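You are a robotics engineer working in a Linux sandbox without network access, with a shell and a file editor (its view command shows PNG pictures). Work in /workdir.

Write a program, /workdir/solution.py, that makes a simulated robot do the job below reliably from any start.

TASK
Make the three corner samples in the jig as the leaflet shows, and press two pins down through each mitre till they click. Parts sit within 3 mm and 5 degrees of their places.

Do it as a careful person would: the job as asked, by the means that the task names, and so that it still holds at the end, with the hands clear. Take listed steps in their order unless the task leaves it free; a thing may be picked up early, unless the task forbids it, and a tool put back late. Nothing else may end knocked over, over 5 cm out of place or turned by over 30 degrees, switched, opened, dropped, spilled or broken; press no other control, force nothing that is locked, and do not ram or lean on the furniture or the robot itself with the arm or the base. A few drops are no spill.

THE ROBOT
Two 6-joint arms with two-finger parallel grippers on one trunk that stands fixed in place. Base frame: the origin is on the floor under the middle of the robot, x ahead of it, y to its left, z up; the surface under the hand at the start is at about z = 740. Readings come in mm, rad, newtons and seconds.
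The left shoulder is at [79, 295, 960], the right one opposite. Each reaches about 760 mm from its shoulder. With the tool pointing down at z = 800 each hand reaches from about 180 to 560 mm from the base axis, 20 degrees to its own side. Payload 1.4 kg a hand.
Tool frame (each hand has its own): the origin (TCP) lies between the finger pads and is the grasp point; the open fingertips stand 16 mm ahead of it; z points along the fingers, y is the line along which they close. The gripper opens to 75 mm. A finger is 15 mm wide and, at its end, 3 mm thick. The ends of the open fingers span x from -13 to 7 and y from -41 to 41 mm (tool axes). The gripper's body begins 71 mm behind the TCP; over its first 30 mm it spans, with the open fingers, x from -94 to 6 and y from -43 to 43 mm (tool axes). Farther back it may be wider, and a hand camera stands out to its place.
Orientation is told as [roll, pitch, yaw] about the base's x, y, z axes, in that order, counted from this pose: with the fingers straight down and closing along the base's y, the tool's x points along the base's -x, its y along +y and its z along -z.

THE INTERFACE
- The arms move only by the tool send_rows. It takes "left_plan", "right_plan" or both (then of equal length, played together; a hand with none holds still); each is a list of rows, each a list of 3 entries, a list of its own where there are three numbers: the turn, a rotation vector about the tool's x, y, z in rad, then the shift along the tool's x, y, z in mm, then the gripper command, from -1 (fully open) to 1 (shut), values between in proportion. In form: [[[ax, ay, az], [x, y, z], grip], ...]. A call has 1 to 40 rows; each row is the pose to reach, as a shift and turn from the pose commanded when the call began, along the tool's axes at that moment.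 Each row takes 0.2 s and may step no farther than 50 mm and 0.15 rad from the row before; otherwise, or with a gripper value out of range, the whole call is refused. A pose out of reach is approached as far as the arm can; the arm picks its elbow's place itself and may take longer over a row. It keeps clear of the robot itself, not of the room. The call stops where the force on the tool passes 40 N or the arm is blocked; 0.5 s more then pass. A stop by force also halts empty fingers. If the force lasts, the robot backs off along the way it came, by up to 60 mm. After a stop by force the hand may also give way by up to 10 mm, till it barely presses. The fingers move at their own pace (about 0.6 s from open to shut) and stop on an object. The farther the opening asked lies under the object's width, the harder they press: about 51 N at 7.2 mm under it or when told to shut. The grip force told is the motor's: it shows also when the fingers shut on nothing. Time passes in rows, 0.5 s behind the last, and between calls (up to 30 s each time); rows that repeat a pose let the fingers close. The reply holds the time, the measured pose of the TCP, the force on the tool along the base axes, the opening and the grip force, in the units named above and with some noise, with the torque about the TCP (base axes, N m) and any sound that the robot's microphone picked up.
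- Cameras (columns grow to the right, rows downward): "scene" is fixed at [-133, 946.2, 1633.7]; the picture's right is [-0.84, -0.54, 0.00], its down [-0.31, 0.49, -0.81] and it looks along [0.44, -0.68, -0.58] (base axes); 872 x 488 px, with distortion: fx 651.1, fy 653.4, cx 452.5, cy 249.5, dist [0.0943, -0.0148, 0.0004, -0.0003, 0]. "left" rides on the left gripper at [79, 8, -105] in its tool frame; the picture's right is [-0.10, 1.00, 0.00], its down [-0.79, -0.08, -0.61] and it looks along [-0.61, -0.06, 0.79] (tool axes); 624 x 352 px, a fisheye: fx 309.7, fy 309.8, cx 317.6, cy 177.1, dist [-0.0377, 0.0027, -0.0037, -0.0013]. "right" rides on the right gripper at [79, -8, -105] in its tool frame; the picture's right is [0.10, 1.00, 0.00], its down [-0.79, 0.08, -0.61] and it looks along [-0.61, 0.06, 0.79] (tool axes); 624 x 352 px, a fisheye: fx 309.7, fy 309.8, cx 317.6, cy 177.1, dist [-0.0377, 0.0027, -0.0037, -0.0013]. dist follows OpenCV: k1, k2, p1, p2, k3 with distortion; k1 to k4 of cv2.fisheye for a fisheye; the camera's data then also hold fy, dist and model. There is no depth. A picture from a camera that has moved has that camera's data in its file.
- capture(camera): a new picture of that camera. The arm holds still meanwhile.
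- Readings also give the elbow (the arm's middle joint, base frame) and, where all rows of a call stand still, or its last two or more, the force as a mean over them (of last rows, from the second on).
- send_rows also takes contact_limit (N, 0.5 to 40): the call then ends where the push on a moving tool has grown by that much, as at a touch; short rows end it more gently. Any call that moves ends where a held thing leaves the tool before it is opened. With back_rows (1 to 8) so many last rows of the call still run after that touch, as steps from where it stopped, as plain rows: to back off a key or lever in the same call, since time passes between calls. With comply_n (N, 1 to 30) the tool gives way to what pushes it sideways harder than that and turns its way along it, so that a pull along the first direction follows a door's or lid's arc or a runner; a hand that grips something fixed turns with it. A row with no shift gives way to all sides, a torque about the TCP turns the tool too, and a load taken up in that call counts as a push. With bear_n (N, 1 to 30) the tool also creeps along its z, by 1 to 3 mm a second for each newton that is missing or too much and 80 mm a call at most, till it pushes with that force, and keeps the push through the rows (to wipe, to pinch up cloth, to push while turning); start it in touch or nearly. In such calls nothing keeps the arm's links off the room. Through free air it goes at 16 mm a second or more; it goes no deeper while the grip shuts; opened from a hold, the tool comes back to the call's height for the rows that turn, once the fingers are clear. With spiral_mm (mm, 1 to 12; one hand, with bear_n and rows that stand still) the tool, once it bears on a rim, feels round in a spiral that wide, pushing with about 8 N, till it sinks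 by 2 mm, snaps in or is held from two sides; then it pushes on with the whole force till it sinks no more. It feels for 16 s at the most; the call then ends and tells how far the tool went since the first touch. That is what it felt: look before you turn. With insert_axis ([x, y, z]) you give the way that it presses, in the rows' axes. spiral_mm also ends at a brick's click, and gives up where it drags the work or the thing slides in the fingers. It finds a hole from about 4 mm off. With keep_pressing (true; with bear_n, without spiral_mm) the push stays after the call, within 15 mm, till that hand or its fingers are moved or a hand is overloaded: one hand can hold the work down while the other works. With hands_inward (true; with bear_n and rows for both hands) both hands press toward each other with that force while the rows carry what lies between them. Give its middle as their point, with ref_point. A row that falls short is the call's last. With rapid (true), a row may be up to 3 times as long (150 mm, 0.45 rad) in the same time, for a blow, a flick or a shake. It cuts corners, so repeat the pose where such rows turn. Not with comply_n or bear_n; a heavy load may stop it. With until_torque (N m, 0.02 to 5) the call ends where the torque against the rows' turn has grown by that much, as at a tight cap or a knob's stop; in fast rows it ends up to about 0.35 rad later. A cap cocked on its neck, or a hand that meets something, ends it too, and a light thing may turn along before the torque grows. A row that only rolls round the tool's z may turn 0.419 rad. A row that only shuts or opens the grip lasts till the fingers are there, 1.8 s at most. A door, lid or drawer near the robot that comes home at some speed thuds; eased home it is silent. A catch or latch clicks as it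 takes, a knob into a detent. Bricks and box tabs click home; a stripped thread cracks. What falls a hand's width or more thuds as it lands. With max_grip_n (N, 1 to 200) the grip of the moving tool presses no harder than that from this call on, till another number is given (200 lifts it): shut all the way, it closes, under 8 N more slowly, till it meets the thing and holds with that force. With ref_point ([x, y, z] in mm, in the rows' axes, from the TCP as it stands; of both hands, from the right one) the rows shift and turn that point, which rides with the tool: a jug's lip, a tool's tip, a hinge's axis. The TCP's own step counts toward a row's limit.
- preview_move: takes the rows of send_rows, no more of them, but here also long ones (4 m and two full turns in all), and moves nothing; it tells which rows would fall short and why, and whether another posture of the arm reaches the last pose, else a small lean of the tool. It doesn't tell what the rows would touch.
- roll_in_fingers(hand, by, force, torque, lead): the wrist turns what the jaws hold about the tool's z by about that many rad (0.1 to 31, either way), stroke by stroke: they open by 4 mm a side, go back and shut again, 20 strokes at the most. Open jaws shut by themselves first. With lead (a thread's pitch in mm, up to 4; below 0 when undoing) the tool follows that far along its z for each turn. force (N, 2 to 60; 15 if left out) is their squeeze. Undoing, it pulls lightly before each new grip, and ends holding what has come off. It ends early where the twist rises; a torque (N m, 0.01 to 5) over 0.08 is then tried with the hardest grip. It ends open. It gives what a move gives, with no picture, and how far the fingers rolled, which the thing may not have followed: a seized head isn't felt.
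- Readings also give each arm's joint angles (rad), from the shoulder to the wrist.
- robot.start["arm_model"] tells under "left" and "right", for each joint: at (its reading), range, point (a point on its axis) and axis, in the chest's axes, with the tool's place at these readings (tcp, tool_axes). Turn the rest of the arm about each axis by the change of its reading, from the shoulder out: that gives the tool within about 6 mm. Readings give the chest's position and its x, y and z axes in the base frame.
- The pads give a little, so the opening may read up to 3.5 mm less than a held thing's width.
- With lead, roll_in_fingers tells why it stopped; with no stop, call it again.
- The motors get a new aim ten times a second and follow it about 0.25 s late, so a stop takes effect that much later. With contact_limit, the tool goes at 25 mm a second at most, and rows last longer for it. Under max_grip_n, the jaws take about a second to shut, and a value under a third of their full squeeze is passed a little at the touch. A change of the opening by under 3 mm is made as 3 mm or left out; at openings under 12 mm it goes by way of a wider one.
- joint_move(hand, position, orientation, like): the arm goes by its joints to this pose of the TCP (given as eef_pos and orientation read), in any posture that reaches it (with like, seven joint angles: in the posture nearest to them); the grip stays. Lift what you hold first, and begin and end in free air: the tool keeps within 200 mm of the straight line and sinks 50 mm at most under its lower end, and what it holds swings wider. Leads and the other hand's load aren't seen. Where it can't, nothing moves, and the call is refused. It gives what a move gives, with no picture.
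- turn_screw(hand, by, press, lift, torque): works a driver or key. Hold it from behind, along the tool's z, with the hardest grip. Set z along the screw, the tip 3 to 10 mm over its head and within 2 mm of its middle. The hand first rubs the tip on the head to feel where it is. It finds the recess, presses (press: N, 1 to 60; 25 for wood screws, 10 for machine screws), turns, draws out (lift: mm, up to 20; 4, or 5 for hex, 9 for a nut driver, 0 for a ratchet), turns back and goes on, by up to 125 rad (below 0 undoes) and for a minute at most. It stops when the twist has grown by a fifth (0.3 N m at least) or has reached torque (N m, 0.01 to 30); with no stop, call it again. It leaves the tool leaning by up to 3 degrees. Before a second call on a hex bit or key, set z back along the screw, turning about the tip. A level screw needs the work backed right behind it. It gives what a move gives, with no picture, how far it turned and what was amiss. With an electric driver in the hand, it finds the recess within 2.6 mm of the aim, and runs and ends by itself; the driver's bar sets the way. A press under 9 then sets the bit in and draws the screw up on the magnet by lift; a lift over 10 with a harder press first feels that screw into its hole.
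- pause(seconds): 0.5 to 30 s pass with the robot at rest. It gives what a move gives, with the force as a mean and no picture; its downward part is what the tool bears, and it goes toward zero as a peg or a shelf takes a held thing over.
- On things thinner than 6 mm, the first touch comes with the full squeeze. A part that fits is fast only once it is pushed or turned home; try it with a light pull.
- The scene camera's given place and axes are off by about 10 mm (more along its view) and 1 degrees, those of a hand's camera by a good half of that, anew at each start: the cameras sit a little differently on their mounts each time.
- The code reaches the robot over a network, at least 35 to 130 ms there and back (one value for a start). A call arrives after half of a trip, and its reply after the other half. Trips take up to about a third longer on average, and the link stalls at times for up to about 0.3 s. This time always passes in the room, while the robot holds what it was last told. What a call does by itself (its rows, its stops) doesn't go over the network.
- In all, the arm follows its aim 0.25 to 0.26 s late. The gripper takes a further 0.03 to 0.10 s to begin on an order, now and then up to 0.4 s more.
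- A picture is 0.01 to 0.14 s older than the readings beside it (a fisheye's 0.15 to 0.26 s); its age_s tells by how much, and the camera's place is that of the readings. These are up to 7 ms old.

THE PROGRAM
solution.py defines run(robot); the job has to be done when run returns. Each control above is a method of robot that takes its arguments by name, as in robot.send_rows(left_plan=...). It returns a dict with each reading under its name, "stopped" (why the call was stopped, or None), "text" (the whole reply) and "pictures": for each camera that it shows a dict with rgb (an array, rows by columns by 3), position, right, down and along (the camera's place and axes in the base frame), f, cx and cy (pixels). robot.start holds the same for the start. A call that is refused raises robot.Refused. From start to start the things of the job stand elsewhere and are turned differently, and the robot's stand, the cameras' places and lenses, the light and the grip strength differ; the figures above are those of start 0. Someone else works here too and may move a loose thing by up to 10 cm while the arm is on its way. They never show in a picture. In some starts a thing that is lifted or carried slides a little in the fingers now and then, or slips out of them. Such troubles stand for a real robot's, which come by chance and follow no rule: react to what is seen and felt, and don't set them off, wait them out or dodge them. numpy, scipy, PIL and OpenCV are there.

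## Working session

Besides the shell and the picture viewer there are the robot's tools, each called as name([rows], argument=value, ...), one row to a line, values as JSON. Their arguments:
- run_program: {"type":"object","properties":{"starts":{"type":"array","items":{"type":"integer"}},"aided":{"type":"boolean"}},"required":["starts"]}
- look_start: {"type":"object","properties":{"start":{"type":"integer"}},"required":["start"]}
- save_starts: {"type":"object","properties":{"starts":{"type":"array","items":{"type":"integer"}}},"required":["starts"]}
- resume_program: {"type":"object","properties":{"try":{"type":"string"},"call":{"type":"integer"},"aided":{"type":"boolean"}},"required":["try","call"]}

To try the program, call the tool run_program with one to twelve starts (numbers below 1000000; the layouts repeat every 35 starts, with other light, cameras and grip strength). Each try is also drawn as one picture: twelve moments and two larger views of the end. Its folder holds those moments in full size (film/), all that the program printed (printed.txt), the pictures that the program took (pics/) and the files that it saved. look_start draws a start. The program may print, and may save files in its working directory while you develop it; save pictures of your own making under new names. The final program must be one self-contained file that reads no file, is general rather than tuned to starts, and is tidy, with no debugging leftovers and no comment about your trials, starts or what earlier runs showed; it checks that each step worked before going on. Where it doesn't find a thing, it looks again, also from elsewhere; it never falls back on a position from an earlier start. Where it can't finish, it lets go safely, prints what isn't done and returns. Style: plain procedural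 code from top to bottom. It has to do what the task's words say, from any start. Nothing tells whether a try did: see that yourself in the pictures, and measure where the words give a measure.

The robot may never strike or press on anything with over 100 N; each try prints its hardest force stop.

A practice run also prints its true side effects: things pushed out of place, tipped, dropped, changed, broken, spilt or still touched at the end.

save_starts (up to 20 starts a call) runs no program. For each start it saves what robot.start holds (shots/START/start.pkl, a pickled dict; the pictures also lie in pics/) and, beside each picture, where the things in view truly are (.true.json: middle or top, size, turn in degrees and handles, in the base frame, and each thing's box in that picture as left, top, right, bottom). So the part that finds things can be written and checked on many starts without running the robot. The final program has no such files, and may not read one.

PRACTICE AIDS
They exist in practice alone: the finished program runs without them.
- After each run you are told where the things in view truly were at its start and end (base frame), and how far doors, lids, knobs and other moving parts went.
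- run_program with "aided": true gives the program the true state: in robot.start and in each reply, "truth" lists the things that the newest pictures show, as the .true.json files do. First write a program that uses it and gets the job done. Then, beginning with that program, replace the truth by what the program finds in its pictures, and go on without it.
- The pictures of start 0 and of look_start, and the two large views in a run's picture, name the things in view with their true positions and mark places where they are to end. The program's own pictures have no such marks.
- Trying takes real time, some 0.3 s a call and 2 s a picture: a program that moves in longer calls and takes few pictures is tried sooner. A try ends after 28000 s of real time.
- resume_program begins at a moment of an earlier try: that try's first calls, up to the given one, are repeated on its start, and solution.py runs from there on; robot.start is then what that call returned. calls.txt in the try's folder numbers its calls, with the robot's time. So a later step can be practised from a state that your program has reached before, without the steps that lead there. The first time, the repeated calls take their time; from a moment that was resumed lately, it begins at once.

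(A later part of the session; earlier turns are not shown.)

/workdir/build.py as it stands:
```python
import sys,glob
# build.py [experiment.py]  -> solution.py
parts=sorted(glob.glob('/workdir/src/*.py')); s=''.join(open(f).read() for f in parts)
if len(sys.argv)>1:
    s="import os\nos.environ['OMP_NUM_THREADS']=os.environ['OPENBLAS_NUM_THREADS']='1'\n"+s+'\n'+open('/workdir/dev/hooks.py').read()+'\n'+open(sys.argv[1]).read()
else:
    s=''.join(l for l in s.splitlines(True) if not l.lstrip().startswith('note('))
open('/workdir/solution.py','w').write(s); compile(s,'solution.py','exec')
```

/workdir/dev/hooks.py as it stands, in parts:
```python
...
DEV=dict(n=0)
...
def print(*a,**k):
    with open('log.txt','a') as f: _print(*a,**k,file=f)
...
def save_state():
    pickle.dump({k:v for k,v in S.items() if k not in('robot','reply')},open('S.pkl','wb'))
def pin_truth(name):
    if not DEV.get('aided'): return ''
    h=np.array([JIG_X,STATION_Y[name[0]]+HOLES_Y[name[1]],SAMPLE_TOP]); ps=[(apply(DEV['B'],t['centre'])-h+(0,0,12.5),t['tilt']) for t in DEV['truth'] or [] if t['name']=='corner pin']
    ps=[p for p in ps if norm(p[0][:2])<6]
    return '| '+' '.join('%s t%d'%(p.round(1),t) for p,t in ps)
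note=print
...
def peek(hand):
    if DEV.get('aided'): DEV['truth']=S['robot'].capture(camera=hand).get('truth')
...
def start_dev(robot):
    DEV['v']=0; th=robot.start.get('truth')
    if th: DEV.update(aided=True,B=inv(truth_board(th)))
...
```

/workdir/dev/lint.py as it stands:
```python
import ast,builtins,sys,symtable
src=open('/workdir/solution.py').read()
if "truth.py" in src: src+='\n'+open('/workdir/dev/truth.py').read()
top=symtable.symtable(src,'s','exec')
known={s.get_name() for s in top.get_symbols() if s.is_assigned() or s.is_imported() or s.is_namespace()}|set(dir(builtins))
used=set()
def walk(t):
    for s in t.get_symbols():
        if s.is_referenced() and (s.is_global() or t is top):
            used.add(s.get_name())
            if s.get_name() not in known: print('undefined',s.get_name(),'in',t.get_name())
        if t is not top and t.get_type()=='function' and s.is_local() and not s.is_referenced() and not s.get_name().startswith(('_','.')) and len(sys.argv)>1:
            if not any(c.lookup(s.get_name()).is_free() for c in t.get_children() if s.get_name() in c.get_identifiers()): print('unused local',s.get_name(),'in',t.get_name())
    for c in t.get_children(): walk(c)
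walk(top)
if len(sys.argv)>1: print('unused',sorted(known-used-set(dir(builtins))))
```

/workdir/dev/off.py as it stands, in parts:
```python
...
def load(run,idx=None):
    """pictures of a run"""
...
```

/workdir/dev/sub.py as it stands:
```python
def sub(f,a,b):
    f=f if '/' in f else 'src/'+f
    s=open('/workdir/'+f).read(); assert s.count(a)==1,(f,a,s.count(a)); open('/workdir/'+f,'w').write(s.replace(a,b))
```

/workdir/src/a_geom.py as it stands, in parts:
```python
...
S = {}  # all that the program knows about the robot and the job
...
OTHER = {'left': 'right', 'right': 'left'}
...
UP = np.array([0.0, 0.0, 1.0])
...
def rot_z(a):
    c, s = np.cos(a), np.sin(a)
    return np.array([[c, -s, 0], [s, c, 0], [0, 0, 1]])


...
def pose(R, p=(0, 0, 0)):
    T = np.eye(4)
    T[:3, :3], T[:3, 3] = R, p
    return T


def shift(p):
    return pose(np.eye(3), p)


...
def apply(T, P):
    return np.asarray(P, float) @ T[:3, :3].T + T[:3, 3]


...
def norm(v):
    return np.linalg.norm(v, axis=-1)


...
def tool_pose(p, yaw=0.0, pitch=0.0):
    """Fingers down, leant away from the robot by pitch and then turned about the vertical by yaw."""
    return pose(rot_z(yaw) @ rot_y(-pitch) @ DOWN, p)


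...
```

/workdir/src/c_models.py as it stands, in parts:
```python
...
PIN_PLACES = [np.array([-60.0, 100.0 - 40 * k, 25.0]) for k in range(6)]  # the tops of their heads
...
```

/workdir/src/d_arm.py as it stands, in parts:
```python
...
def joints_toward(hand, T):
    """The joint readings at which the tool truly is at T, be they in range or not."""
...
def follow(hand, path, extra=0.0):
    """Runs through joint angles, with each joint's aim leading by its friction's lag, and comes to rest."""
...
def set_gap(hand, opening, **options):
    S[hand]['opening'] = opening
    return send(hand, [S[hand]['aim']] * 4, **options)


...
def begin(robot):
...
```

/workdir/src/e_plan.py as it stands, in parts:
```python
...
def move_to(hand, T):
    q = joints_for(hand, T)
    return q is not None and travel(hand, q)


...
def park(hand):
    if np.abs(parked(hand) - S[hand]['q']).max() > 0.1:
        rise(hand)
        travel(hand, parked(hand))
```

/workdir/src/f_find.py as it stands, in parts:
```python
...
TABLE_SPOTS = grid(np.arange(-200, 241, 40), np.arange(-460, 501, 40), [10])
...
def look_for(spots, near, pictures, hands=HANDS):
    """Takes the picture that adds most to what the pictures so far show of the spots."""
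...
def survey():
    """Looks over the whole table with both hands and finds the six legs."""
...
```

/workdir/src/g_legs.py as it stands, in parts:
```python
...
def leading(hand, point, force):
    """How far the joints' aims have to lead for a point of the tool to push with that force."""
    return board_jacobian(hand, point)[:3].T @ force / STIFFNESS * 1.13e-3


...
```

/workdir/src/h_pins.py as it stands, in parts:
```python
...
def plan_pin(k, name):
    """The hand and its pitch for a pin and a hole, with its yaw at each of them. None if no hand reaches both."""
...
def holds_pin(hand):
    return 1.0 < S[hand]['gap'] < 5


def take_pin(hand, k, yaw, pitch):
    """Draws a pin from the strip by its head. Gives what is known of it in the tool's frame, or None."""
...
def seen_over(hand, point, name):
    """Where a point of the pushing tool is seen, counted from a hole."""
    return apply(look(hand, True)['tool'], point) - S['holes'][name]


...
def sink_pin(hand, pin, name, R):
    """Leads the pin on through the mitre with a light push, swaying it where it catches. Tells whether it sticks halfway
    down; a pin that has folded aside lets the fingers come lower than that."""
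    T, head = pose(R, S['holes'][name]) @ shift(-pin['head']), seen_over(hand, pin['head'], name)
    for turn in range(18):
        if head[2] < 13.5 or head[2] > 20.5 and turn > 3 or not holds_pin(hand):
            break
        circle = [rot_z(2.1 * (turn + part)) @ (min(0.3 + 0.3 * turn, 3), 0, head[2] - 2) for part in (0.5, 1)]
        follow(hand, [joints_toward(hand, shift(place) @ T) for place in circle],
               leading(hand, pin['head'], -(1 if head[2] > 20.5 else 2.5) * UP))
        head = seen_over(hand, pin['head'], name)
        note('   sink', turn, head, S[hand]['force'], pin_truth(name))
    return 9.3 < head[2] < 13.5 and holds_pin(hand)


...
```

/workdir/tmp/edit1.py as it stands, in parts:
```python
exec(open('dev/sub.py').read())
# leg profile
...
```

```bash
cd /workdir; for s in 201 203; do echo == $s; sed -n "/^pin ('grey', 0)/,/^pin ('black', 0)/p" runs/038_start$s/log.txt | grep -v "hole" | cut -c1-160 | head -n 58; done
```

```text
== 201
pin ('grey', 0) ('left', array([ 0.3 , -0.42, -0.22])) t 732 
  take 2 gap 2.6 [ 1.7   0.47 11.99]
    tip 114 [-0.05 -1.22] 18
   aimed 1 116 [0.3  0.18] [0. 0. 0.] | [ 3.6 -1.  31. ] t1
   dip 117 [-1.11  0.33 -5.52] [ 1.7 -1.7  1.5] | [ 1.6  0.  21. ] t2
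   sink 0 [-0.33  0.22 14.78] [ 2.3 -1.1  2.5] | [ 1.6  1.  16. ] t1
   sink 1 [-0.15  0.07 14.8 ] [ 0.2 -0.3  2.3] | [ 1.6  1.  16. ] t1
   sink 2 [ 0.24 -0.02 14.78] [-2.7  0.5  2.4] | [ 2.6  1.  16. ] t1
   sink 3 [-0.43  0.26 14.75] [ 1.9 -1.7  3. ] | [ 1.6  1.  16. ] t0
   sink 4 [-0.38  0.06 14.73] [-3.2  3.   3.5] | [ 1.6  1.  16. ] t1
   sink 5 [-0.17 -0.01 14.77] [-0.5 -0.7  3.9] | [ 1.6  1.  16. ] t1
   sink 6 [-0.51  0.28 14.66] [ 2.3 -0.6  3.2] | [ 1.6  1.  16. ] t0
   sink 7 [-0.59 -0.09 14.6 ] [-1.6  1.2  3.1] | [ 1.6  1.  16. ] t1
   sink 8 [ 0.43  0.14 14.74] [-2.3  0.7  3.1] | [ 2.6  1.  16. ] t1
   sink 9 [-0.73  0.89  8.92] [ 2.8 -1.2  2.3] | [ 1.6  2.  10. ] t1
    tip 130 [ 5.13 -0.45] 2
    tip 131 [-4.27  4.89] 1
   aimed 8 140 [0.09 0.3 ] [0. 0. 0.] | 
   dip 141 [ 0.05 -0.5   2.8 ] [-1.  -0.4  2.3] | 
   dip 142 [ 0.62 -0.83  2.6 ] [ 1.2 -1.   4.2] | 
    tip 144 [-12.83  -7.84] 1
    tip 145 [-6.72 -4.94] 2
   aimed 1 147 [-0.21  0.16] [-1.27  0.28  0.  ] | 
   dip 148 [-0.83  1.67 -5.91] [-1.3  0.6  0.3] | [ 5.6  2.  25. ] t38
   sink 0 [0.54 0.74 5.78] [ 0.7 -0.8  0.3] | 
    tip 152 [-12.58   1.63] 2
    tip 153 [-10.89  -3.09] 3
   aimed 1 155 [0.06 0.  ] [ 1.27 -0.28  0.  ] | 
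   dip 156 [ 0.12  2.11 -9.34] [-1.5  0.6 -0.2] | 
   sink 0 [0.37 1.67 6.43] [ 1.3 -0.9  1.2] | 
    tip 160 [-8.55  8.75] 2
    tip 161 [-1.42 -1.13] 2
   aimed 1 163 [-0.32 -0.31] [0.26 1.17 0.  ] | 
   dip 164 [-0.08  3.55 -8.08] [-2.1  0.3  0.4] | 
   sink 0 [0.83 1.73 6.37] [ 2.4 -1.7  1.7] | 
    tip 168 [-13.75  -3.51] 2
    tip 169 [ 0.02 -2.71] 2
   aimed 1 171 [0.03 0.01] [-0.26 -1.17  0.  ] | 
   dip 172 [-1.14 -0.63 -3.52] [ 2.7 -2.2  1.7] | 
   dip 173 [-1.88 -0.15 -6.1 ] [-0.4  0.3  0.7] | [ 5.6  0.  23. ] t44
   sink 0 [0.   2.44 6.41] [ 1.5 -1.2  1.3] | 
    tip 177 [4.01 5.87] 2
    tip 178 [ 5.15 -1.94] 2
   aimed 1 180 [0.34 0.11] [0. 0. 0.] | 
   dip 181 [-0.97  0.55 -3.78] [-3.1  2.1 -0.7] | 
   dip 182 [-2.18  1.19 -8.39] [ 0.6 -0.7  1.2] | 
   sink 0 [-1.11  0.5   8.98] [ 1.7 -1.9  2.2] | 
    tip 186 [-13.75   3.69] 2
    tip 187 [-13.52   6.78] 2
   aimed 2 190 [-0.36 -0.21] [-2.34  0.52  0.  ] | 
   dip 191 [-2.74  2.7  -8.46] [-1.6  0.1 -0.4] | [ 5.6  2.  23. ] t47
   sink 0 [0.03 2.2  6.25] [ 1.7 -1.   0.9] | 
    tip 195 [-10.03  -7.1 ] 2
    tip 196 [11.78  6.72] 2
   aimed 1 198 [-0.44 -0.1 ] [-0.91  1.43  0.  ] | 
   dip 199 [-2.16  2.6  -6.32] [-0.6  1.1 -0.4] | 
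   sink 0 [0.58 2.15 6.08] [ 1.3 -1.1  1.9] | 
    tip 203 [-10.48  -7.66] 1
== 203
pin ('grey', 0) ('left', array([ 0.1 , -0.43, -0.21])) t 1248 
  take 2 gap 2.5 [ 0.84  0.22 12.35]
    tip 159 [-4.47  1.05] 33
   aimed 4 164 [-0.5   0.17] [0. 0. 0.] | [ 1.6 -1.  33. ] t7
   dip 165 [-1.35  1.2  -2.35] [-3.4  2.2  0.4] | [-1.4  1.  25. ] t8
   dip 166 [-1.72  1.31 -2.52] [0.  0.1 3.5] | [-1.4  1.  24. ] t8
   sink 0 [-1.49  1.91 22.59] [ 3.2 -2.1  3.5] | [-1.4  1.  25. ] t7
   sink 1 [-1.51  1.62 22.66] [-1.6  1.9  0.8] | [-1.4  1.  25. ] t7
   sink 2 [-0.52  1.62 22.7 ] [-0.3  0.7  1.6] | [-0.4  1.  25. ] t7
   sink 3 [-0.93  1.8  22.66] [ 1.  -1.7  1.7] | [-1.4  1.  25. ] t6
    tip 173 [0.47 0.54] 29
   aimed 2 176 [-0.39  0.33] [0. 0. 0.] | [ 1.6 -1.  32. ] t6
   dip 177 [-0.86  0.44 -3.89] [-1.4  1.1 -0.6] | [-0.4  1.  23. ] t8
   dip 178 [-1.27  0.69 -8.46] [0.2 0.5 1.1] | [-0.4  1.  18. ] t8
   sink 0 [-0.57  0.38 15.89] [ 3.4 -1.6  3.6] | [-1.4  0.  18. ] t6
   sink 1 [-0.75  0.19 15.69] [0.3 1.4 3.9] | [-1.4  0.  18. ] t6
   sink 2 [ 0.01  0.12 15.69] [-2.3  1.7  2.2] | [-0.4 -1.  18. ] t6
   sink 3 [-0.72  1.05 15.69] [ 2.  -1.6  3.1] | [-1.4  0.  18. ] t6
   sink 4 [-0.58  0.2  15.61] [-2.   2.2  3. ] | [-0.4 -1.  18. ] t6
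   sink 5 [-0.31  0.22 15.57] [-1.5  0.3  3.5] | [-0.4  0.  18. ] t6
   sink 6 [-0.82  0.7  15.55] [ 2.2 -2.2  4.5] | [-1.4  0.  18. ] t6
   sink 7 [-0.72  0.55 15.55] [-1.1  1.1  3. ] | [-1.4  0.  18. ] t6
   sink 8 [-0.51  0.64 15.46] [ 1.2 -1.   6.2] | [-0.4  0.  17. ] t6
   sink 9 [-0.84  0.58 15.44] [ 3.1 -1.4  3.5] | [-1.4  0.  17. ] t6
   sink 10 [-0.53  0.34 15.39] [-1.9  2.1  3.1] | [-0.4  0.  17. ] t6
   sink 11 [ 1.9   0.22 16.4 ] [ 3.2 -2.8  1.5] | [ 1.6  0.  17. ] t6
   sink 12 [ 0.05  1.37 14.86] [ 1.8 -1.   2.4] | [-0.4  1.  17. ] t6
   sink 13 [-0.03  0.31 14.71] [-1.2  2.1  2.6] | [-0.4  0.  17. ] t6
   sink 14 [ 1.64  0.76 15.32] [-2.8  1.   0.6] | [ 1.6  0.  17. ] t6
   sink 15 [-0.15  1.3  14.6 ] [ 1.9 -1.3  3. ] | [-0.4  1.  17. ] t6
   sink 16 [-0.35  0.03 14.48] [0.4 1.1 3.3] | [-0.4 -1.  16. ] t6
   sink 17 [ 2.1   0.28 15.66] [ 0.1 -0.7  1.6] | [ 1.6  0.  18. ] t6
    tip 199 [ 0.48 -0.  ] 32
   aimed 1 201 [-0.08 -0.13] [-1.27  0.27  0.  ] | [ 0.6  0.  33. ] t6
   dip 202 [-2.92  1.42 -2.26] [-2.4  1.4  0.2] | [-2.4  2.  25. ] t7
   dip 203 [-3.29  1.59 -2.53] [ 2.  -1.4  1.3] | [-2.4  2.  24. ] t7
   sink 0 [-2.92  2.22 22.52] [ 2.2 -1.6  2.2] | [-3.4  2.  24. ] t6
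   sink 1 [-1.62  1.33 23.12] [-2.2  1.7  0.7] | [-1.4  1.  25. ] t6
   sink 2 [-2.09  1.79 22.56] [ 2.24 -1.24  2.68] | [-2.4  1.  25. ] t6
   sink 3 [-1.99  2.04 22.61] [ 2.4 -1.9  1.7] | [-2.4  2.  25. ] t6
    tip 210 [-0.06 -0.01] 32
   aimed 1 212 [ 0.31 -0.29] [ 1.27 -0.27  0.  ] | [ 2.6  0.  32. ] t6
   dip 213 [ 0.4   0.35 -1.72] [-0.3  0.6 -0.4] | [ 0.6  0.  25. ] t7
   dip 214 [-0.89  1.09 -6.56] [-4.1  1.4 -1.5] | [-0.4  1.  20. ] t8
   sink 0 [ 0.43  0.9  14.18] [ 2.5 -0.7  2.3] | [ 0.6  0.  16. ] t6
   sink 1 [ 0.05  0.64 13.83] [-0.2  1.6  3.6] | [-0.4  0.  16. ] t6
   sink 2 [ 0.21  0.74 13.84] [1.6 0.  3.9] | [-0.4  0.  16. ] t6
   sink 3 [-0.38  1.27  9.28] [-0.3 -0.4  0.2] | [-0.4  1.  11. ] t5
    tip 221 [-10.61   0.5 ] 3
    tip 222 [-8.33  8.2 ] 2
   aimed 7 230 [-0.69  0.39] [0.25 1.17 0.  ] | 
   dip 231 [1.12 0.54 2.37] [ 1.6 -0.9  4. ] | 
   dip 232 [1.17 0.51 2.19] [-0.7  1.   2.5] | 
    tip 234 [-7.53 -2.98] 93
   aimed 4 239 [-0.38  0.27] [-0.25 -1.17  0.  ] | 
   dip 240 [-0.32 -1.29 -1.57] [ 0.8 -1.8  1.8] | [ 3.6 -3.  27. ] t31
   dip 241 [-0.56 -1.27 -1.93] [ 1.6 -0.9  2.1] | [ 2.6 -3.  27. ] t31
   sink 0 [-4.42 -0.45 23.27] [ 0.9 -1.9  2.3] | [ 2.6 -3.  27. ] t32
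```

```bash
cd /workdir; cat > t97.py <<'E'
import sys,re,glob
for d in sorted(glob.glob('/workdir/runs/'+sys.argv[1]+'*')):
    L=open(d+'/log.txt').read().split('\n'); out=''
    for l in L:
        l=re.sub(r' +',' ',re.sub(r'\[ +','[',l)).strip().replace(' ]',']'); w=l.split(' ')
        vs=re.findall(r'\[([^\]]*)\]',l)
        if l.startswith('pin '): name=re.sub(r"array|[()',]",'',l).split()[1:3]
        if w[0]=='sink':
            t=re.findall(r' t(\d+)',l)
            if w[1]=='0': out+='\n%s %s%s t%s '%(d[-3:],name[0][0],name[1],t and t[0])
            out+=' %.0f'%(float(vs[0].split()[2])*10)
    print(out,end='')
E
python t97.py 038 | grep -v "^$" | sort -k2.2,2.2 -s | cut -c1-100 | awk 'NF>4' 
```

```text
201 b0 t4  191 186 184 192 184 186 188 183 186 188 184 184 186 181 183 187 180 181
201 b0 t6  198 191 185 189 187 184 188 182 185 191 185 187 188 183 184 187 185 182
201 b0 t9  255 251 253 220
201 b0 t7  192 187 186 194 189 185 191 188 184 191 187 186 191 184 183 189 183 182
201 b0 t6  195 189 189 195 189 187 192 188 184 193 186 183 190 186 186 193 185 183
202 b0 t2  160 157 157 157 157 157 157 155 111
202 b1 t1  164 164 164 120
203 b0 t2  173 173 172 172 172 172 172 172 171 171 171 171 171 171 171 170 170 170
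203 b0 t3  162 158 158 157 149 121
203 b1 t3  171 166 166 166 165 165 165 164 164 165 164 164 164 164 164 158 132
204 b0 t1  163 142 116
205 b0 t1  161 151 130
205 b1 t2  164 164 163 163 161 161 159 159 159 159 158 160 160 160 159 159 159 158
205 b1 t2  161 129
206 b0 t4  164 164 162 161 162 160 159 127
207 b0 t0  162 138 113
207 b1 t4  164 156 123
208 b0 t2  164 163 163 111
208 b1 t1  166 166 164 163 162 140 130
209 b0 t1  166 151 107
209 b1 t1  163 163 163 162 147 126
211 b0 t2  162 165 163 163 160 160 160 160 160 160 160 147 100
211 b1 t2  156 157 157 156 156 155 156 156 128
213 b0 t3  167 133
213 b1 t3  164 139 111
201 g0 t1  148 148 148 148 147 148 147 146 147 89
202 g0 t1  167 165 163 162 162 161 160 141 104
202 g1 t1  160 154 141 104
203 g0 t7  226 227 227 227
203 g0 t6  159 157 157 157 156 156 156 156 155 154 154 164 149 147 153 146 145 157
203 g0 t6  225 231 226 226
203 g0 t6  142 138 138 93
203 g0 t32  233 233 232 232
203 g1 t3  164 154 113
204 g0 t3  161 161 161 160 140 105
205 g0 t3  174 174 172 172 172 171 157 157 156 110
205 g1 t1  157 138 112
206 g0 t2  156 156 124
206 g1 t3  169 121
207 g0 t1  169 158 108
207 g1 t1  161 159 158 158 132
208 g0 t4  167 125
208 g1 t3  164 164 164 161 160 161 161 160 161 108
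209 g0 t3  161 150 120
209 g1 t1  167 133
211 g0 t2  163 138 104
211 g1 t2  163 163 160 160 159 159 159 159 159 159 158 159 159 153 112
212 g0 t0  171 168 168 165 112
212 g1 t4  162 161 161 159 159 160 115
213 g0 t1  161 160 160 160 155 105
213 g1 t2  162 161 162 162 173 166 162 161 161 160 160 160 159 159 159 158 150 105
201 r0 t1  174 168 167 166 117
201 r1 t7  172 168 168 167 167 167 118
202 r0 t0  157 158 157 157 158 128
202 r1 t1  160 125
203 r0 t1  159 159 156 124
203 r1 t2  166 166 166 166 154 153 146 145 145 144 145 144 99
204 r1 t7  166 139 110
205 r0 t1  165 164 164 164 152 107
205 r1 t1  166 166 165 165 165 163 142 134
207 r1 t0  163 163 160 160 160 160 160 160 160 131
208 r0 t2  161 161 161 159 158 158 158 157 158 119
208 r1 t2  163 163 162 161 120
209 r0 t2  162 161 161 161 158 158 157 148 148 130
209 r1 t2  163 163 133
211 r0 t0  162 162 161 161 161 161 159 144 103
211 r1 t1  160 162 162 161 160 160 104
213 r0 t1  168 165 165 165 153 108
213 r1 t2  167 186 174 167 167 166 165 163 163 163 162 162 162 162 162 162 161 161
```

```bash
cd /workdir; cat t82.py; python t82.py 038 033 032 031 030 2>&1 | cut -c1-220 | head -70; cat dev/off.py; cat dev/truth.py
```

```text
exec(open("dev/off.py").read())
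for run in sys.argv[1:]:
    s=int(run.split('start')[1]); B=inv(truth_board(all_truth(s%35))); seen={}
    for f in sorted(glob.glob(f'runs/{run}/c[0-9]*.pkl'),key=lambda f:int(f.split('/c')[-1][:-4]))[60:]:
        d=pickle.load(open(f,'rb'))
        for t in d['truth'] or []:
            if t['name']=='corner pin' and t['tilt']>40:
                p=apply(B,t['centre']); k=tuple((p/4).round()); seen.setdefault(k,[p.round(),t['yaw'],t['tilt'],[]])[3].append(int(f.split('/c')[-1][:-4]))
    print(run)
    for v in seen.values(): print('  ',v[0],v[1],v[2],len(v[3]),v[3][:6])
Traceback (most recent call last):
  File "/workdir/t82.py", line 3, in <module>
    s=int(run.split('start')[1]); B=inv(truth_board(all_truth(s%35))); seen={}
          ~~~~~~~~~~~~~~~~~~^^^
IndexError: list index out of range
import os
os.environ['OMP_NUM_THREADS']=os.environ['OPENBLAS_NUM_THREADS']='1'
import glob,sys,time,pickle,json
exec(compile(''.join(open(f).read() for f in sorted(glob.glob('/workdir/src/*.py'))),'src','exec')); exec(open('/workdir/dev/truth.py').read())
np.set_printoptions(precision=2,suppress=True,linewidth=200); cv2.setNumThreads(1)
class Fake:
    def __init__(s,n): s.start=pickle.load(open(f'/workdir/shots/{n}/start.pkl','rb'))
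def load(run,idx=None):
    """pictures of a run"""
    if 'board body' not in S: build_models()
    S.update(jig=EYE,pins=list(PIN_PLACES)); pics=[]
    for f in sorted(glob.glob(f'/workdir/runs/{run}/c[0-9]*.pkl')):
        if idx is not None and int(f[-7:-4]) not in idx: continue
        d=pickle.load(open(f,'rb')); p=prepared(d['pic']); p['own']=seen_from(d['mount'],hand_items(EYE,d['gap'])); p['tag']=d['tag']; p['n']=int(f[-7:-4]); p['d']=d
        if d['holds']: p['own']+=seen_from(d['mount'],[(S['leg body'][d['holds']],d['grasp'])])
        pics.append(p); S['board']=d['board']
    S['legs']=[{'kind':k,'colour':c,'body':S['leg body'][k,c],'pose':None} for k in LEG_AXES for c in LEG_COLOURS]
    return pics
def layout_truth(s):
    th=all_truth(s%35); return truth_legs(th,truth_board(th)),[t for t in th if 'sample leg' in t['name']]
def draw(p,items,scale=1,colour=(0,255,0)):
    im=cv2.resize((255*(p['rgb'][:,:,::-1]/255.)**0.75).astype(np.uint8),None,fx=scale,fy=scale,interpolation=cv2.INTER_CUBIC)
    its=seen_from(p['pose'],items)
    for b,T in its:
        P=apply(T,b['points']); ok=cast(its+p['own'],unit(P))[0]>norm(P)-0.7
        for u,v in (project(p,P[ok])+0.5)*scale-0.5: cv2.circle(im,(int(round(u)),int(round(v))),0,colour,-1)
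    return im
def run_truth(run):
    th=pickle.load(open(f'/workdir/runs/{run}/truth.pkl','rb')); return truth_legs(th,truth_board(th)),[t for t in th if 'sample leg' in t['name']]
DEV=dict(n=0); note=lambda *a,**k: None
def extra(): return ''
def mm(x): return np.round(x*[1,1,1,1e3,1e3,1e3],1)
import json,pickle
def truth_legs(things,board):
    """leg dicts from a truth list (colours by order, fallen legs guessed)"""
    legs=[]; n={'upright':0,'lying':0}
    for t in things:
        if 'sample leg' not in t['name']: continue
        kind=t['name'].split()[0]; colour=('black','grey','red')[n[kind]%3]; n[kind]+=1
        R=rot_z(np.radians(t['yaw']+90))
        if t['tilt']>5: R=R@rot_y(np.radians(t['tilt']))
        T=inv(board)@pose(R,t['centre'])
        legs.append({'kind':kind,'colour':colour,'body':S['leg body'][kind,colour],'pose':T})
    return legs
def truth_board(things):
    t=[t for t in things if 'job board' in t['name']][0]
    return pose(rot_z(np.radians(t['yaw']+90)),(t['centre'][0],t['centre'][1],749))
def all_truth(s):
    out=json.load(open(f'/workdir/shots/{s}/pics/000_scene.true.json'))['things']
    for c in ('left','right'):
        for t in json.load(open(f'/workdir/shots/{s}/pics/000_{c}.true.json'))['things']:
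            if not any(u['name']==t['name'] and u['centre']==t['centre'] for u in out): out.append(t)
    return out
```

```bash
cd /workdir; python t82.py $(cd runs; ls -d 038_* 033_* 032_* 031_* 030_* 029_* 028_*) 2>&1 | cut -c1-120 | grep -B1 "^  " | grep -v "^--" | head -120; python - <<'E'
import pickle
d=pickle.load(open('/workdir/runs/038_start204/c082.pkl','rb')); print([t for t in d['truth'] if 'pin' in t['name']][:2])
E
```

```text
033_start178
   [ 47. 178. 109.] -106.0 41 4 [156, 158, 159, 160]
   [ 50. 164.  57.] 10.0 88 4 [162, 163, 264, 266]
   [ 51. 164.  56.] 19.0 86 131 [164, 165, 166, 167, 168, 169]
033_start181
   [130. 186.   1.] -158.0 87 21 [377, 378, 379, 380, 381, 382]
033_start183
   [ 97. -89.  13.] 67.0 87 16 [210, 211, 212, 213, 214, 215]
033_start190
   [158.  47.   1.] 108.0 90 1 [409]
   [ 71. 167. 126.] 89.0 54 2 [443, 444]
   [ 52. 172. 117.] -134.0 67 1 [445]
   [ 54. 171. 119.] -135.0 67 1 [446]
   [ 47. 169. 115.] -133.0 68 1 [447]
   [  7. 159.   7.] 13.0 56 63 [533, 534, 535, 536, 537, 538]
033_start191
   [153.  51.   1.] 91.0 87 214 [165, 166, 167, 168, 169, 170]
   [-24. 134.   1.] 57.0 87 65 [444, 445, 446, 447, 448, 449]
033_start193
   [-31. 165.   1.] 86.0 87 45 [254, 255, 256, 257, 258, 259]
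038_start201
   [-55.  45.  96.] -93.0 52 2 [130, 131]
   [ 69.  42. 138.] -84.0 42 1 [132]
   [ 70.  42. 136.] -79.0 41 1 [133]
   [-52.  27.  77.] -97.0 41 3 [144, 152, 160]
   [-68.  37.  94.] -97.0 41 1 [145]
   [ 67.  43. 112.] -87.0 45 14 [150, 151, 158, 159, 166, 167]
   [-66.  34.  95.] -99.0 46 1 [153]
   [ 68.  46. 145.] -87.0 46 6 [154, 162, 170, 197, 205, 213]
   [ 70.  43. 134.] -85.0 45 1 [155]
   [ 68.  44. 121.] -84.0 43 6 [156, 157, 182, 183, 199, 200]
   [-65.  35.  96.] -99.0 47 7 [161, 169, 178, 187, 196, 204]
   [ 69.  44. 132.] -87.0 45 2 [163, 180]
   [ 68.  45. 123.] -87.0 44 4 [164, 165, 172, 181]
   [-54.  25.  77.] -99.0 47 1 [168]
   [ 69.  42. 133.] -88.0 45 2 [171, 206]
   [ 66.  43. 122.] -88.0 44 4 [173, 174, 191, 192]
   [-52.  27.  78.] -100.0 49 1 [177]
   [ 69.  45. 145.] -88.0 49 2 [179, 188]
   [-51.  26.  79.] -100.0 50 3 [186, 195, 211]
   [ 68.  44. 134.] -82.0 48 3 [189, 190, 198]
   [-52.  26.  77.] -101.0 51 1 [203]
   [ 66.  43. 124.] -88.0 48 2 [207, 208]
   [ 66.  45. 113.] -89.0 51 3 [209, 210, 219]
   [ 71.  44. 133.] -88.0 51 1 [214]
   [ 70.  45. 126.] -88.0 50 2 [215, 216]
   [ 66.  44. 117.] -89.0 51 2 [217, 218]
   [61. 27. 94.] -67.0 128 5 [220, 221, 222, 223, 224]
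   [61. 27. 93.] -66.0 126 2 [225, 226]
   [-17.  87.   1.] 171.0 87 223 [445, 446, 447, 448, 449, 450]
038_start203
   [-51.  45. 102.] -95.0 47 2 [221, 222]
   [-23.  24.   1.] 54.0 87 180 [328, 329, 330, 331, 332, 333]
038_start204
   [134.  38.   1.] -27.0 87 112 [175, 176, 177, 178, 179, 180]
   [ 65. 161. 119.] 27.0 55 2 [189, 190]
   [ 60. 161. 117.] 31.0 61 2 [191, 192]
   [ 49. 161. 113.] 50.0 76 55 [193, 214, 215, 216, 217, 218]
   [ 52. 161. 113.] 66.0 85 22 [194, 195, 196, 197, 198, 199]
   [ 47. 163. 112.] 71.0 87 2 [262, 263]
   [ 48. 157. 113.] 87.0 86 7 [264, 265, 266, 267, 268, 269]
   [-11. 158.   1.] -15.0 87 8 [279, 280, 281, 282, 283, 284]
038_start206
   [-32. 150.   1.] -85.0 87 79 [348, 349, 350, 351, 352, 353]
038_start207
   [-41. -72.   8.] -128.0 121 134 [82, 83, 84, 85, 86, 87]
038_start213
   [-36. -75.   1.] -126.0 87 66 [312, 313, 314, 315, 316, 318]
[{'name': 'corner pin', 'centre': [470.0, 168.0, 761.0], 'size': [4.0, 4.0, 25.0], 'yaw': -90.0, 'tilt': 2, 'foot_top_z': [749.0, 774.0]}, {'name': 'corner pin', 'centre': [470.0, 128.0, 761.0], 'size': [4.0, 4.0, 25.0], 'yaw': -90.0, 'tilt': 2, 'foot_top_z': [749.0, 774.0]}]
```

```bash
cd /workdir; python - <<'E'
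import glob,re,os
import numpy as np
for d in sorted(glob.glob('runs/0[23]*_start*')):
    if not os.path.exists(d+'/log.txt'): continue
    L=open(d+'/log.txt').read().split('\n'); ev=[]; first=True; n=0; inpin=False
    for i,l in enumerate(L):
        if l.startswith('  gap'): first=True; n+=1
        if l.startswith('pin '): inpin=True
        if l.startswith('  take'): n+=1
        if l.startswith('  grasp') and '[' in l:
            v=np.array(l[l.index('[')+1:l.index(']')].split(),float)
            if not first and len(v)==6 and (np.hypot(v[0],v[2])>3 or abs(v[4])>70): ev.append('s(%.0f,%.0f,%.0f)'%(v[0],v[2],v[4]))
            first=False
        if 'left the tool' in l: ev.append(('P' if inpin else 'L')+':'+L[i-1].split()[0])
    if ev: print(d[5:],n,' '.join(ev))
E
```

```text
022_start105 21 s(2,-5,211) s(0,6,-173) s(1,2,203) s(-4,6,180) s(-1,2,-72)
022_start108 21 L:grasp L:STOP s(-1,-4,67) s(-1,-3,66) s(-1,-3,64) s(2,1,-125) s(-1,-3,66) L:grasp L:STOP s(12,-12,206) s(-10,16,-185)
022_start109 22 s(-1,-3,64) s(2,2,-95) s(-1,-3,69) s(-2,-2,73) s(-1,-3,75) s(-2,-2,77) s(-1,-3,61) s(-1,-3,64) s(10,5,223)
022_start110 14 s(-8,6,-7) s(7,-5,16)
022_start111 9 s(-9,4,-186) s(2,-3,23)
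026_start152 31 s(0,4,-48)
027_start143 21 P:pin
027_start152 44 s(-1,3,-19) s(1,-3,21) s(4,0,21) L:grasp L:STOP L:grasp L:STOP s(8,8,195) L:free
027_start154 42 L:gap L:STOP s(4,-5,13) s(9,-4,129) s(2,-2,7) s(2,-2,14)
033_start178 16 s(-1,-3,76)
033_start181 15 s(1,-5,-22)
033_start183 19 s(-4,3,6) L:grasp L:STOP
033_start186 15 s(6,-7,18) P:hole
033_start188 20 s(0,4,197) P:sink
033_start190 18 L:grasp L:STOP
033_start191 17 L:grasp L:STOP P:hole P:hole
033_start193 12 s(3,2,40)
035_start17 32 s(8,-2,-7)
035_start23 16 L:grasp L:grasp
035_start28 24 s(-3,4,32) s(9,11,-200) L:grasp
035_start30 21 L:gap L:STOP s(1,12,-82)
035_start32 26 s(7,-5,-15) s(2,-3,16)
035_start40 33 s(1,-3,43) s(1,-3,50) s(2,-3,43) s(2,-3,47) s(2,-4,46) s(2,-4,49) s(2,-3,52) s(6,-6,-6) s(-6,5,37) s(-3,2,12) s(2,-3,21) s(2,-3,49) s(-5,6,17) s(1,-3,52)
035_start5 28 s(-4,2,4) s(-4,4,-3) s(-5,2,45) s(-4,3,-3) s(1,-3,-6)
035_start52 32 s(-3,4,-10) s(-1,3,-21)
035_start59 17 s(-1,3,-54) s(-2,5,-52)
035_start67 25 s(2,-2,13)
036_start28 0 L:found L:SKEW
036_start32 0 L:found L:SKEW
037_start32 20 s(2,-2,12)
037_start40 26 s(1,-3,53) s(-3,1,33) s(-4,2,19) s(-3,1,17) s(2,-4,45)
037_start5 20 s(1,0,-161) s(-3,3,-22) s(-3,1,-5)
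037_start52 26 s(1,-3,27)
037_start67 21 s(-2,3,-27)
037_start75 24 s(0,6,38) s(2,-3,37) s(1,-3,47) s(1,-3,44) s(1,-3,46)
037_start87 16 s(-1,3,-27) s(-2,4,-35) s(-2,3,-13)
038_start202 17 L:grasp
038_start204 15 P:dip P:dip
038_start207 16 s(0,7,-38) L:grasp P:take P:pin
038_start211 15 s(-8,1,276) s(9,-3,-158)
038_start212 5 L:leg
038_start213 19 s(-7,4,227) P:sink
```

```bash
cd /workdir; cat ov.py; python ov.py 2 1.4 plain 038_start213:312,038_start207:83,038_start204:176,038_start206:349
```

```text
# ov.py cols scale run[:idx,idx..] ... : pictures (upright) with the believed model drawn on
exec(open('/workdir/dev/off.py').read())
cols=int(sys.argv[1]); sc=float(sys.argv[2]); ims=[]; crop=None; plain=False
for a in sys.argv[3:]:
    if a=='plain': plain=True; continue
    if a=='lines': plain=False; continue
    if ':' not in a: crop=list(map(int,a.split(','))); continue
    run,idx=a.split(':'); run=os.path.basename(glob.glob('/workdir/runs/'+run+'*')[0]) if '_' in run else run
    for n in map(int,idx.split(',')):
        p=load(run,[n])[0]; d=p['d']
        items=[(S['board body'],EYE),(S['jig body'],EYE)]+[(S['leg body'][k,c],T) for k,c,T in d['legs'] if T is not None]
        if d['holds']: items.append((S['leg body'][d['holds']],p['tool']@d['grasp'])); p['own']=p['own'][:-1]
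        im=draw(p,[] if plain else items,sc)[::-1,::-1]
        if crop: im=im[int(crop[1]*sc):int(crop[3]*sc),int(crop[0]*sc):int(crop[2]*sc)]
        im=np.ascontiguousarray(im); cv2.putText(im,'%s %d'%(run[-3:],n),(3,14),0,0.5,(0,255,255),1); ims.append(im)
h=max(i.shape[0] for i in ims); w=max(i.shape[1] for i in ims); M=np.zeros(((len(ims)+cols-1)//cols*h,cols*w,3),np.uint8)
for k,i in enumerate(ims): M[k//cols*h:k//cols*h+i.shape[0],k%cols*w:k%cols*w+i.shape[1]]=i
cv2.imwrite('/workdir/tmp/o.png',M)Traceback (most recent call last):
  File "/workdir/ov.py", line 8, in <module>
    run,idx=a.split(':'); run=os.path.basename(glob.glob('/workdir/runs/'+run+'*')[0]) if '_' in run else run
    ^^^^^^^
ValueError: too many values to unpack (expected 2)
```

```bash
cd /workdir; python ov.py 2 1.3 plain 038_start213:312 038_start207:83 038_start204:176 038_start206:349 033_start183:211 033_start190:534
```

```text
(no output)
```

View /workdir/tmp/o.png

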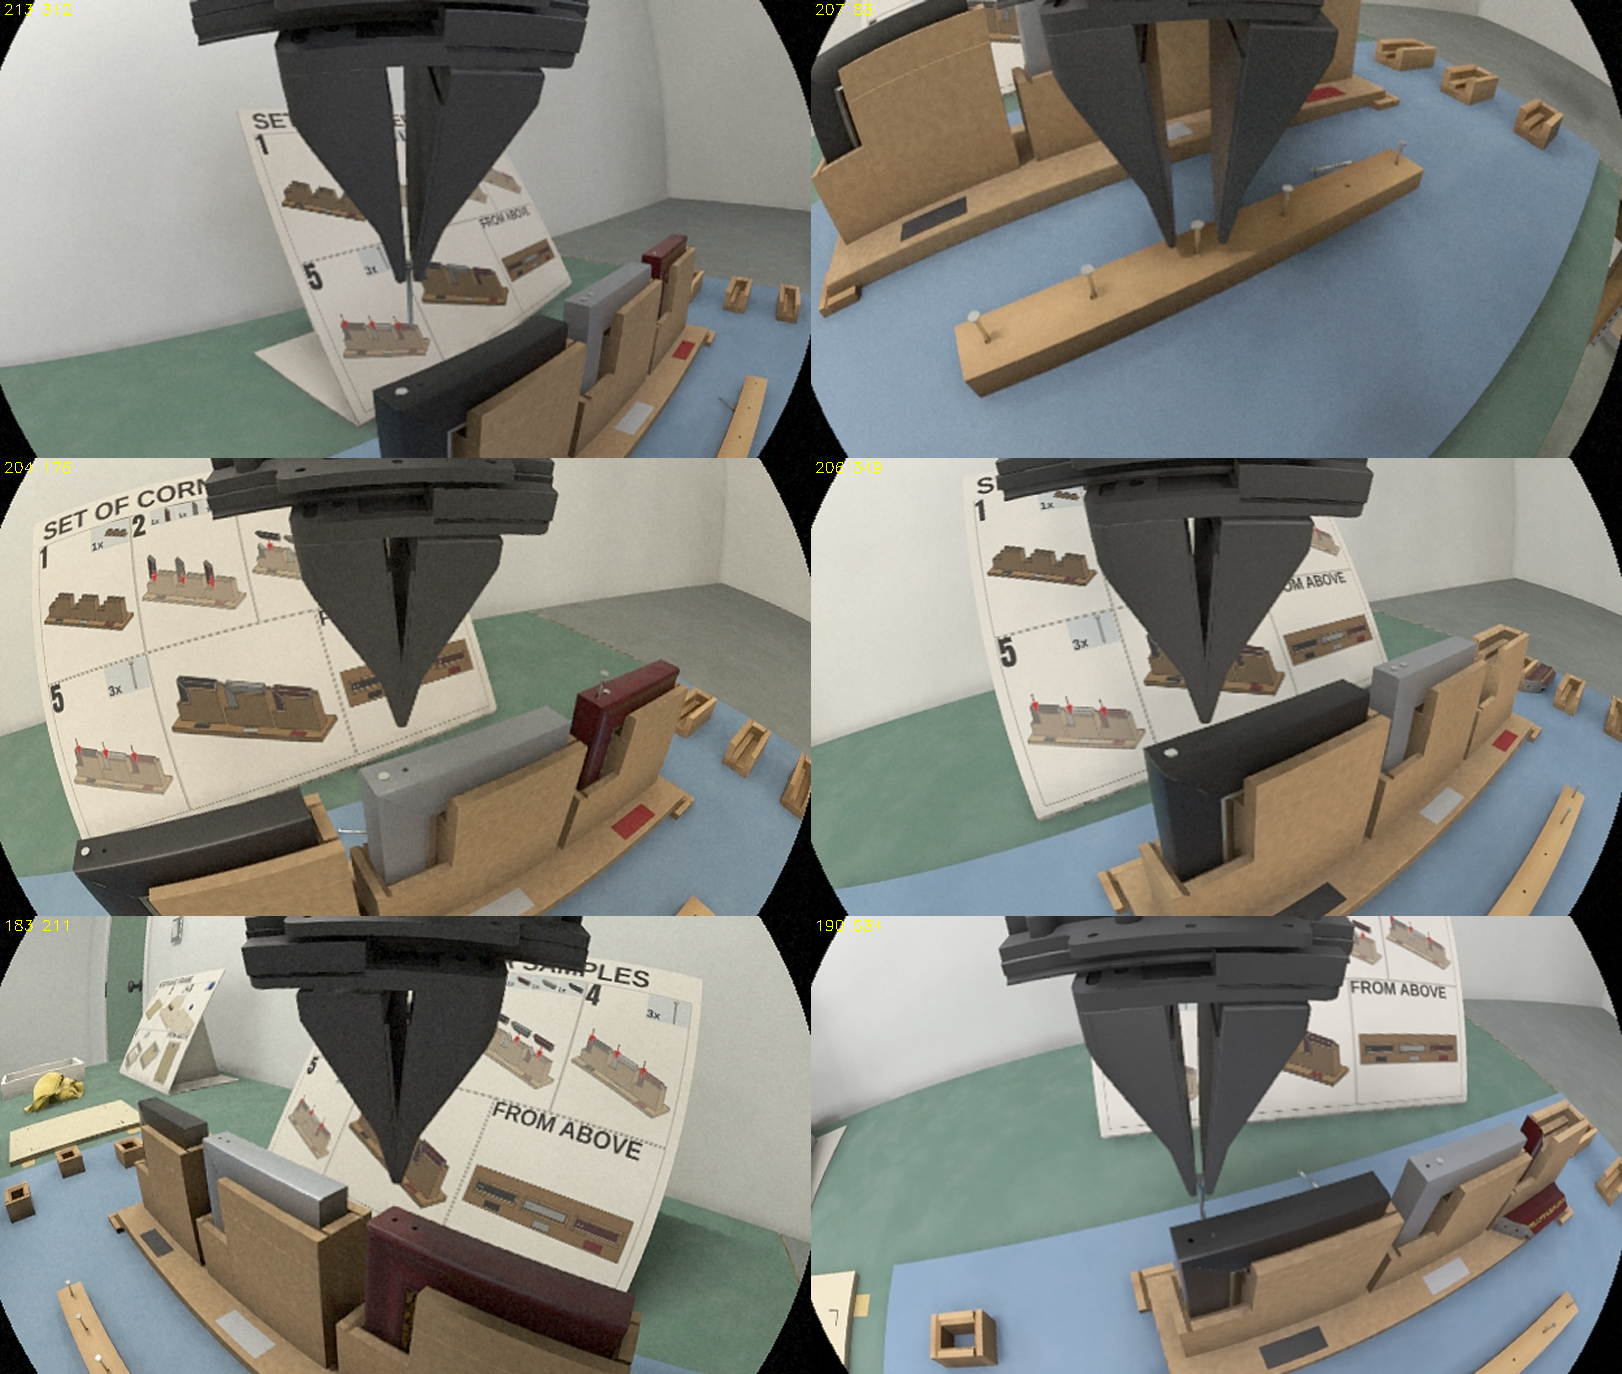

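```bash
cd /workdir; cat > tmp/ed.py <<'E'
exec(open('dev/sub.py').read())
sub('h_pins.py','''    """Leads the pin on through the mitre with a light push, swaying it where it catches. Tells whether it sticks halfway
    down; a pin that has folded aside lets the fingers come lower than that."""
    T, head = pose(R, S['holes'][name]) @ shift(-pin['head']), seen_over(hand, pin['head'], name)
    for turn in range(18):
        if head[2] < 13.5 or head[2] > 20.5 and turn > 3 or not holds_pin(hand):
            break
        circle = [rot_z(2.1 * (turn + part)) @ (min(0.3 + 0.3 * turn, 3), 0, head[2] - 2) for part in (0.5, 1)]
        follow(hand, [joints_toward(hand, shift(place) @ T) for place in circle],
               leading(hand, pin['head'], -(1 if head[2] > 20.5 else 2.5) * UP))
        head = seen_over(hand, pin['head'], name)
        note('   sink', turn, head, S[hand]['force'], pin_truth(name))
    return 9.3 < head[2] < 13.5 and holds_pin(hand)
''','''    """Leads the pin on with a light push, swaying it where it catches. Tells whether it is halfway down its hole.

    A pin in its hole bears the push somewhere on the way; one that has folded aside lets the fingers come right down.
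    """
    T, height, bore = pose(R, S['holes'][name]) @ shift(-pin['head']), seen_over(hand, pin['head'], name)[2], False
    for turn in range(24):
        if height < (13.5 if bore else 8.5) or height > 20.5 and turn > 3 or not holds_pin(hand):
            break
        circle = [rot_z(2.1 * (turn + part)) @ (min(0.3 + 0.3 * turn, 3), 0, height - 2) for part in (0.5, 1)]
        follow(hand, [joints_toward(hand, shift(place) @ T) for place in circle],
               leading(hand, pin['head'], -(1 if height > 20.5 else 2.5) * UP))
        before, height = height, seen_over(hand, pin['head'], name)[2]
        bore |= 8.5 < height < 20.5 and before - height < 1.2
        note('   sink', turn, apply(DEV['T'], pin['head']) - S['holes'][name], S[hand]['force'], pin_truth(name))
    return bore and height < 13.5
''')
E
python tmp/ed.py
cat > exp/e21.py <<'E'
# lets pins go at various places and takes pictures of them
def run(robot):
    start_dev(robot); begin(robot); survey()
    rng=np.random.default_rng(int(abs(robot.start['left_eef_pos'][0]*1e3+robot.start['right_eef_pos'][1]*10)))
    from_left = sorted(S['holes'], key=lambda name: -S['holes'][name][1]); recs=[]
    for k in rng.permutation(6)[:4]:
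        name=from_left[k]; plan=plan_pin(k,name)
        if plan is None: continue
        hand,pitch,pick_yaw,yaw=plan; park(OTHER[hand])
        pin=take_pin(hand,k,pick_yaw,pitch)
        if not pin: continue
        f=rng.uniform(0,1); a=PIN_PLACES[k]+(0,0,50); b=S['holes'][name]+(0,0,20); at=a+f*(b-a); at[2]+=30*np.sin(f*np.pi)
        move_to(hand,tool_pose(at,yaw,pitch)@shift(-pin['tip'])); set_gap(hand,14.0); n0=DEV['n']
        spots=TABLE_SPOTS[np.argsort(norm((TABLE_SPOTS-at)[:,:2]))[:22]]; pictures=[]
        for _ in range(4): look_for(spots,190,pictures)
        peek(hand); ts=[(apply(DEV['B'],t['centre']),t['tilt']) for t in DEV['truth'] if t['name']=='corner pin' and t['tilt']>8]
        recs.append((k,at,n0,list(S['pins']))); note('drop',k,at,n0,ts)
    pickle.dump(recs,open('recs.pkl','wb')); save_state()
E
python build.py exp/e21.py; python dev/lint.py
```

```text
(no output)
```

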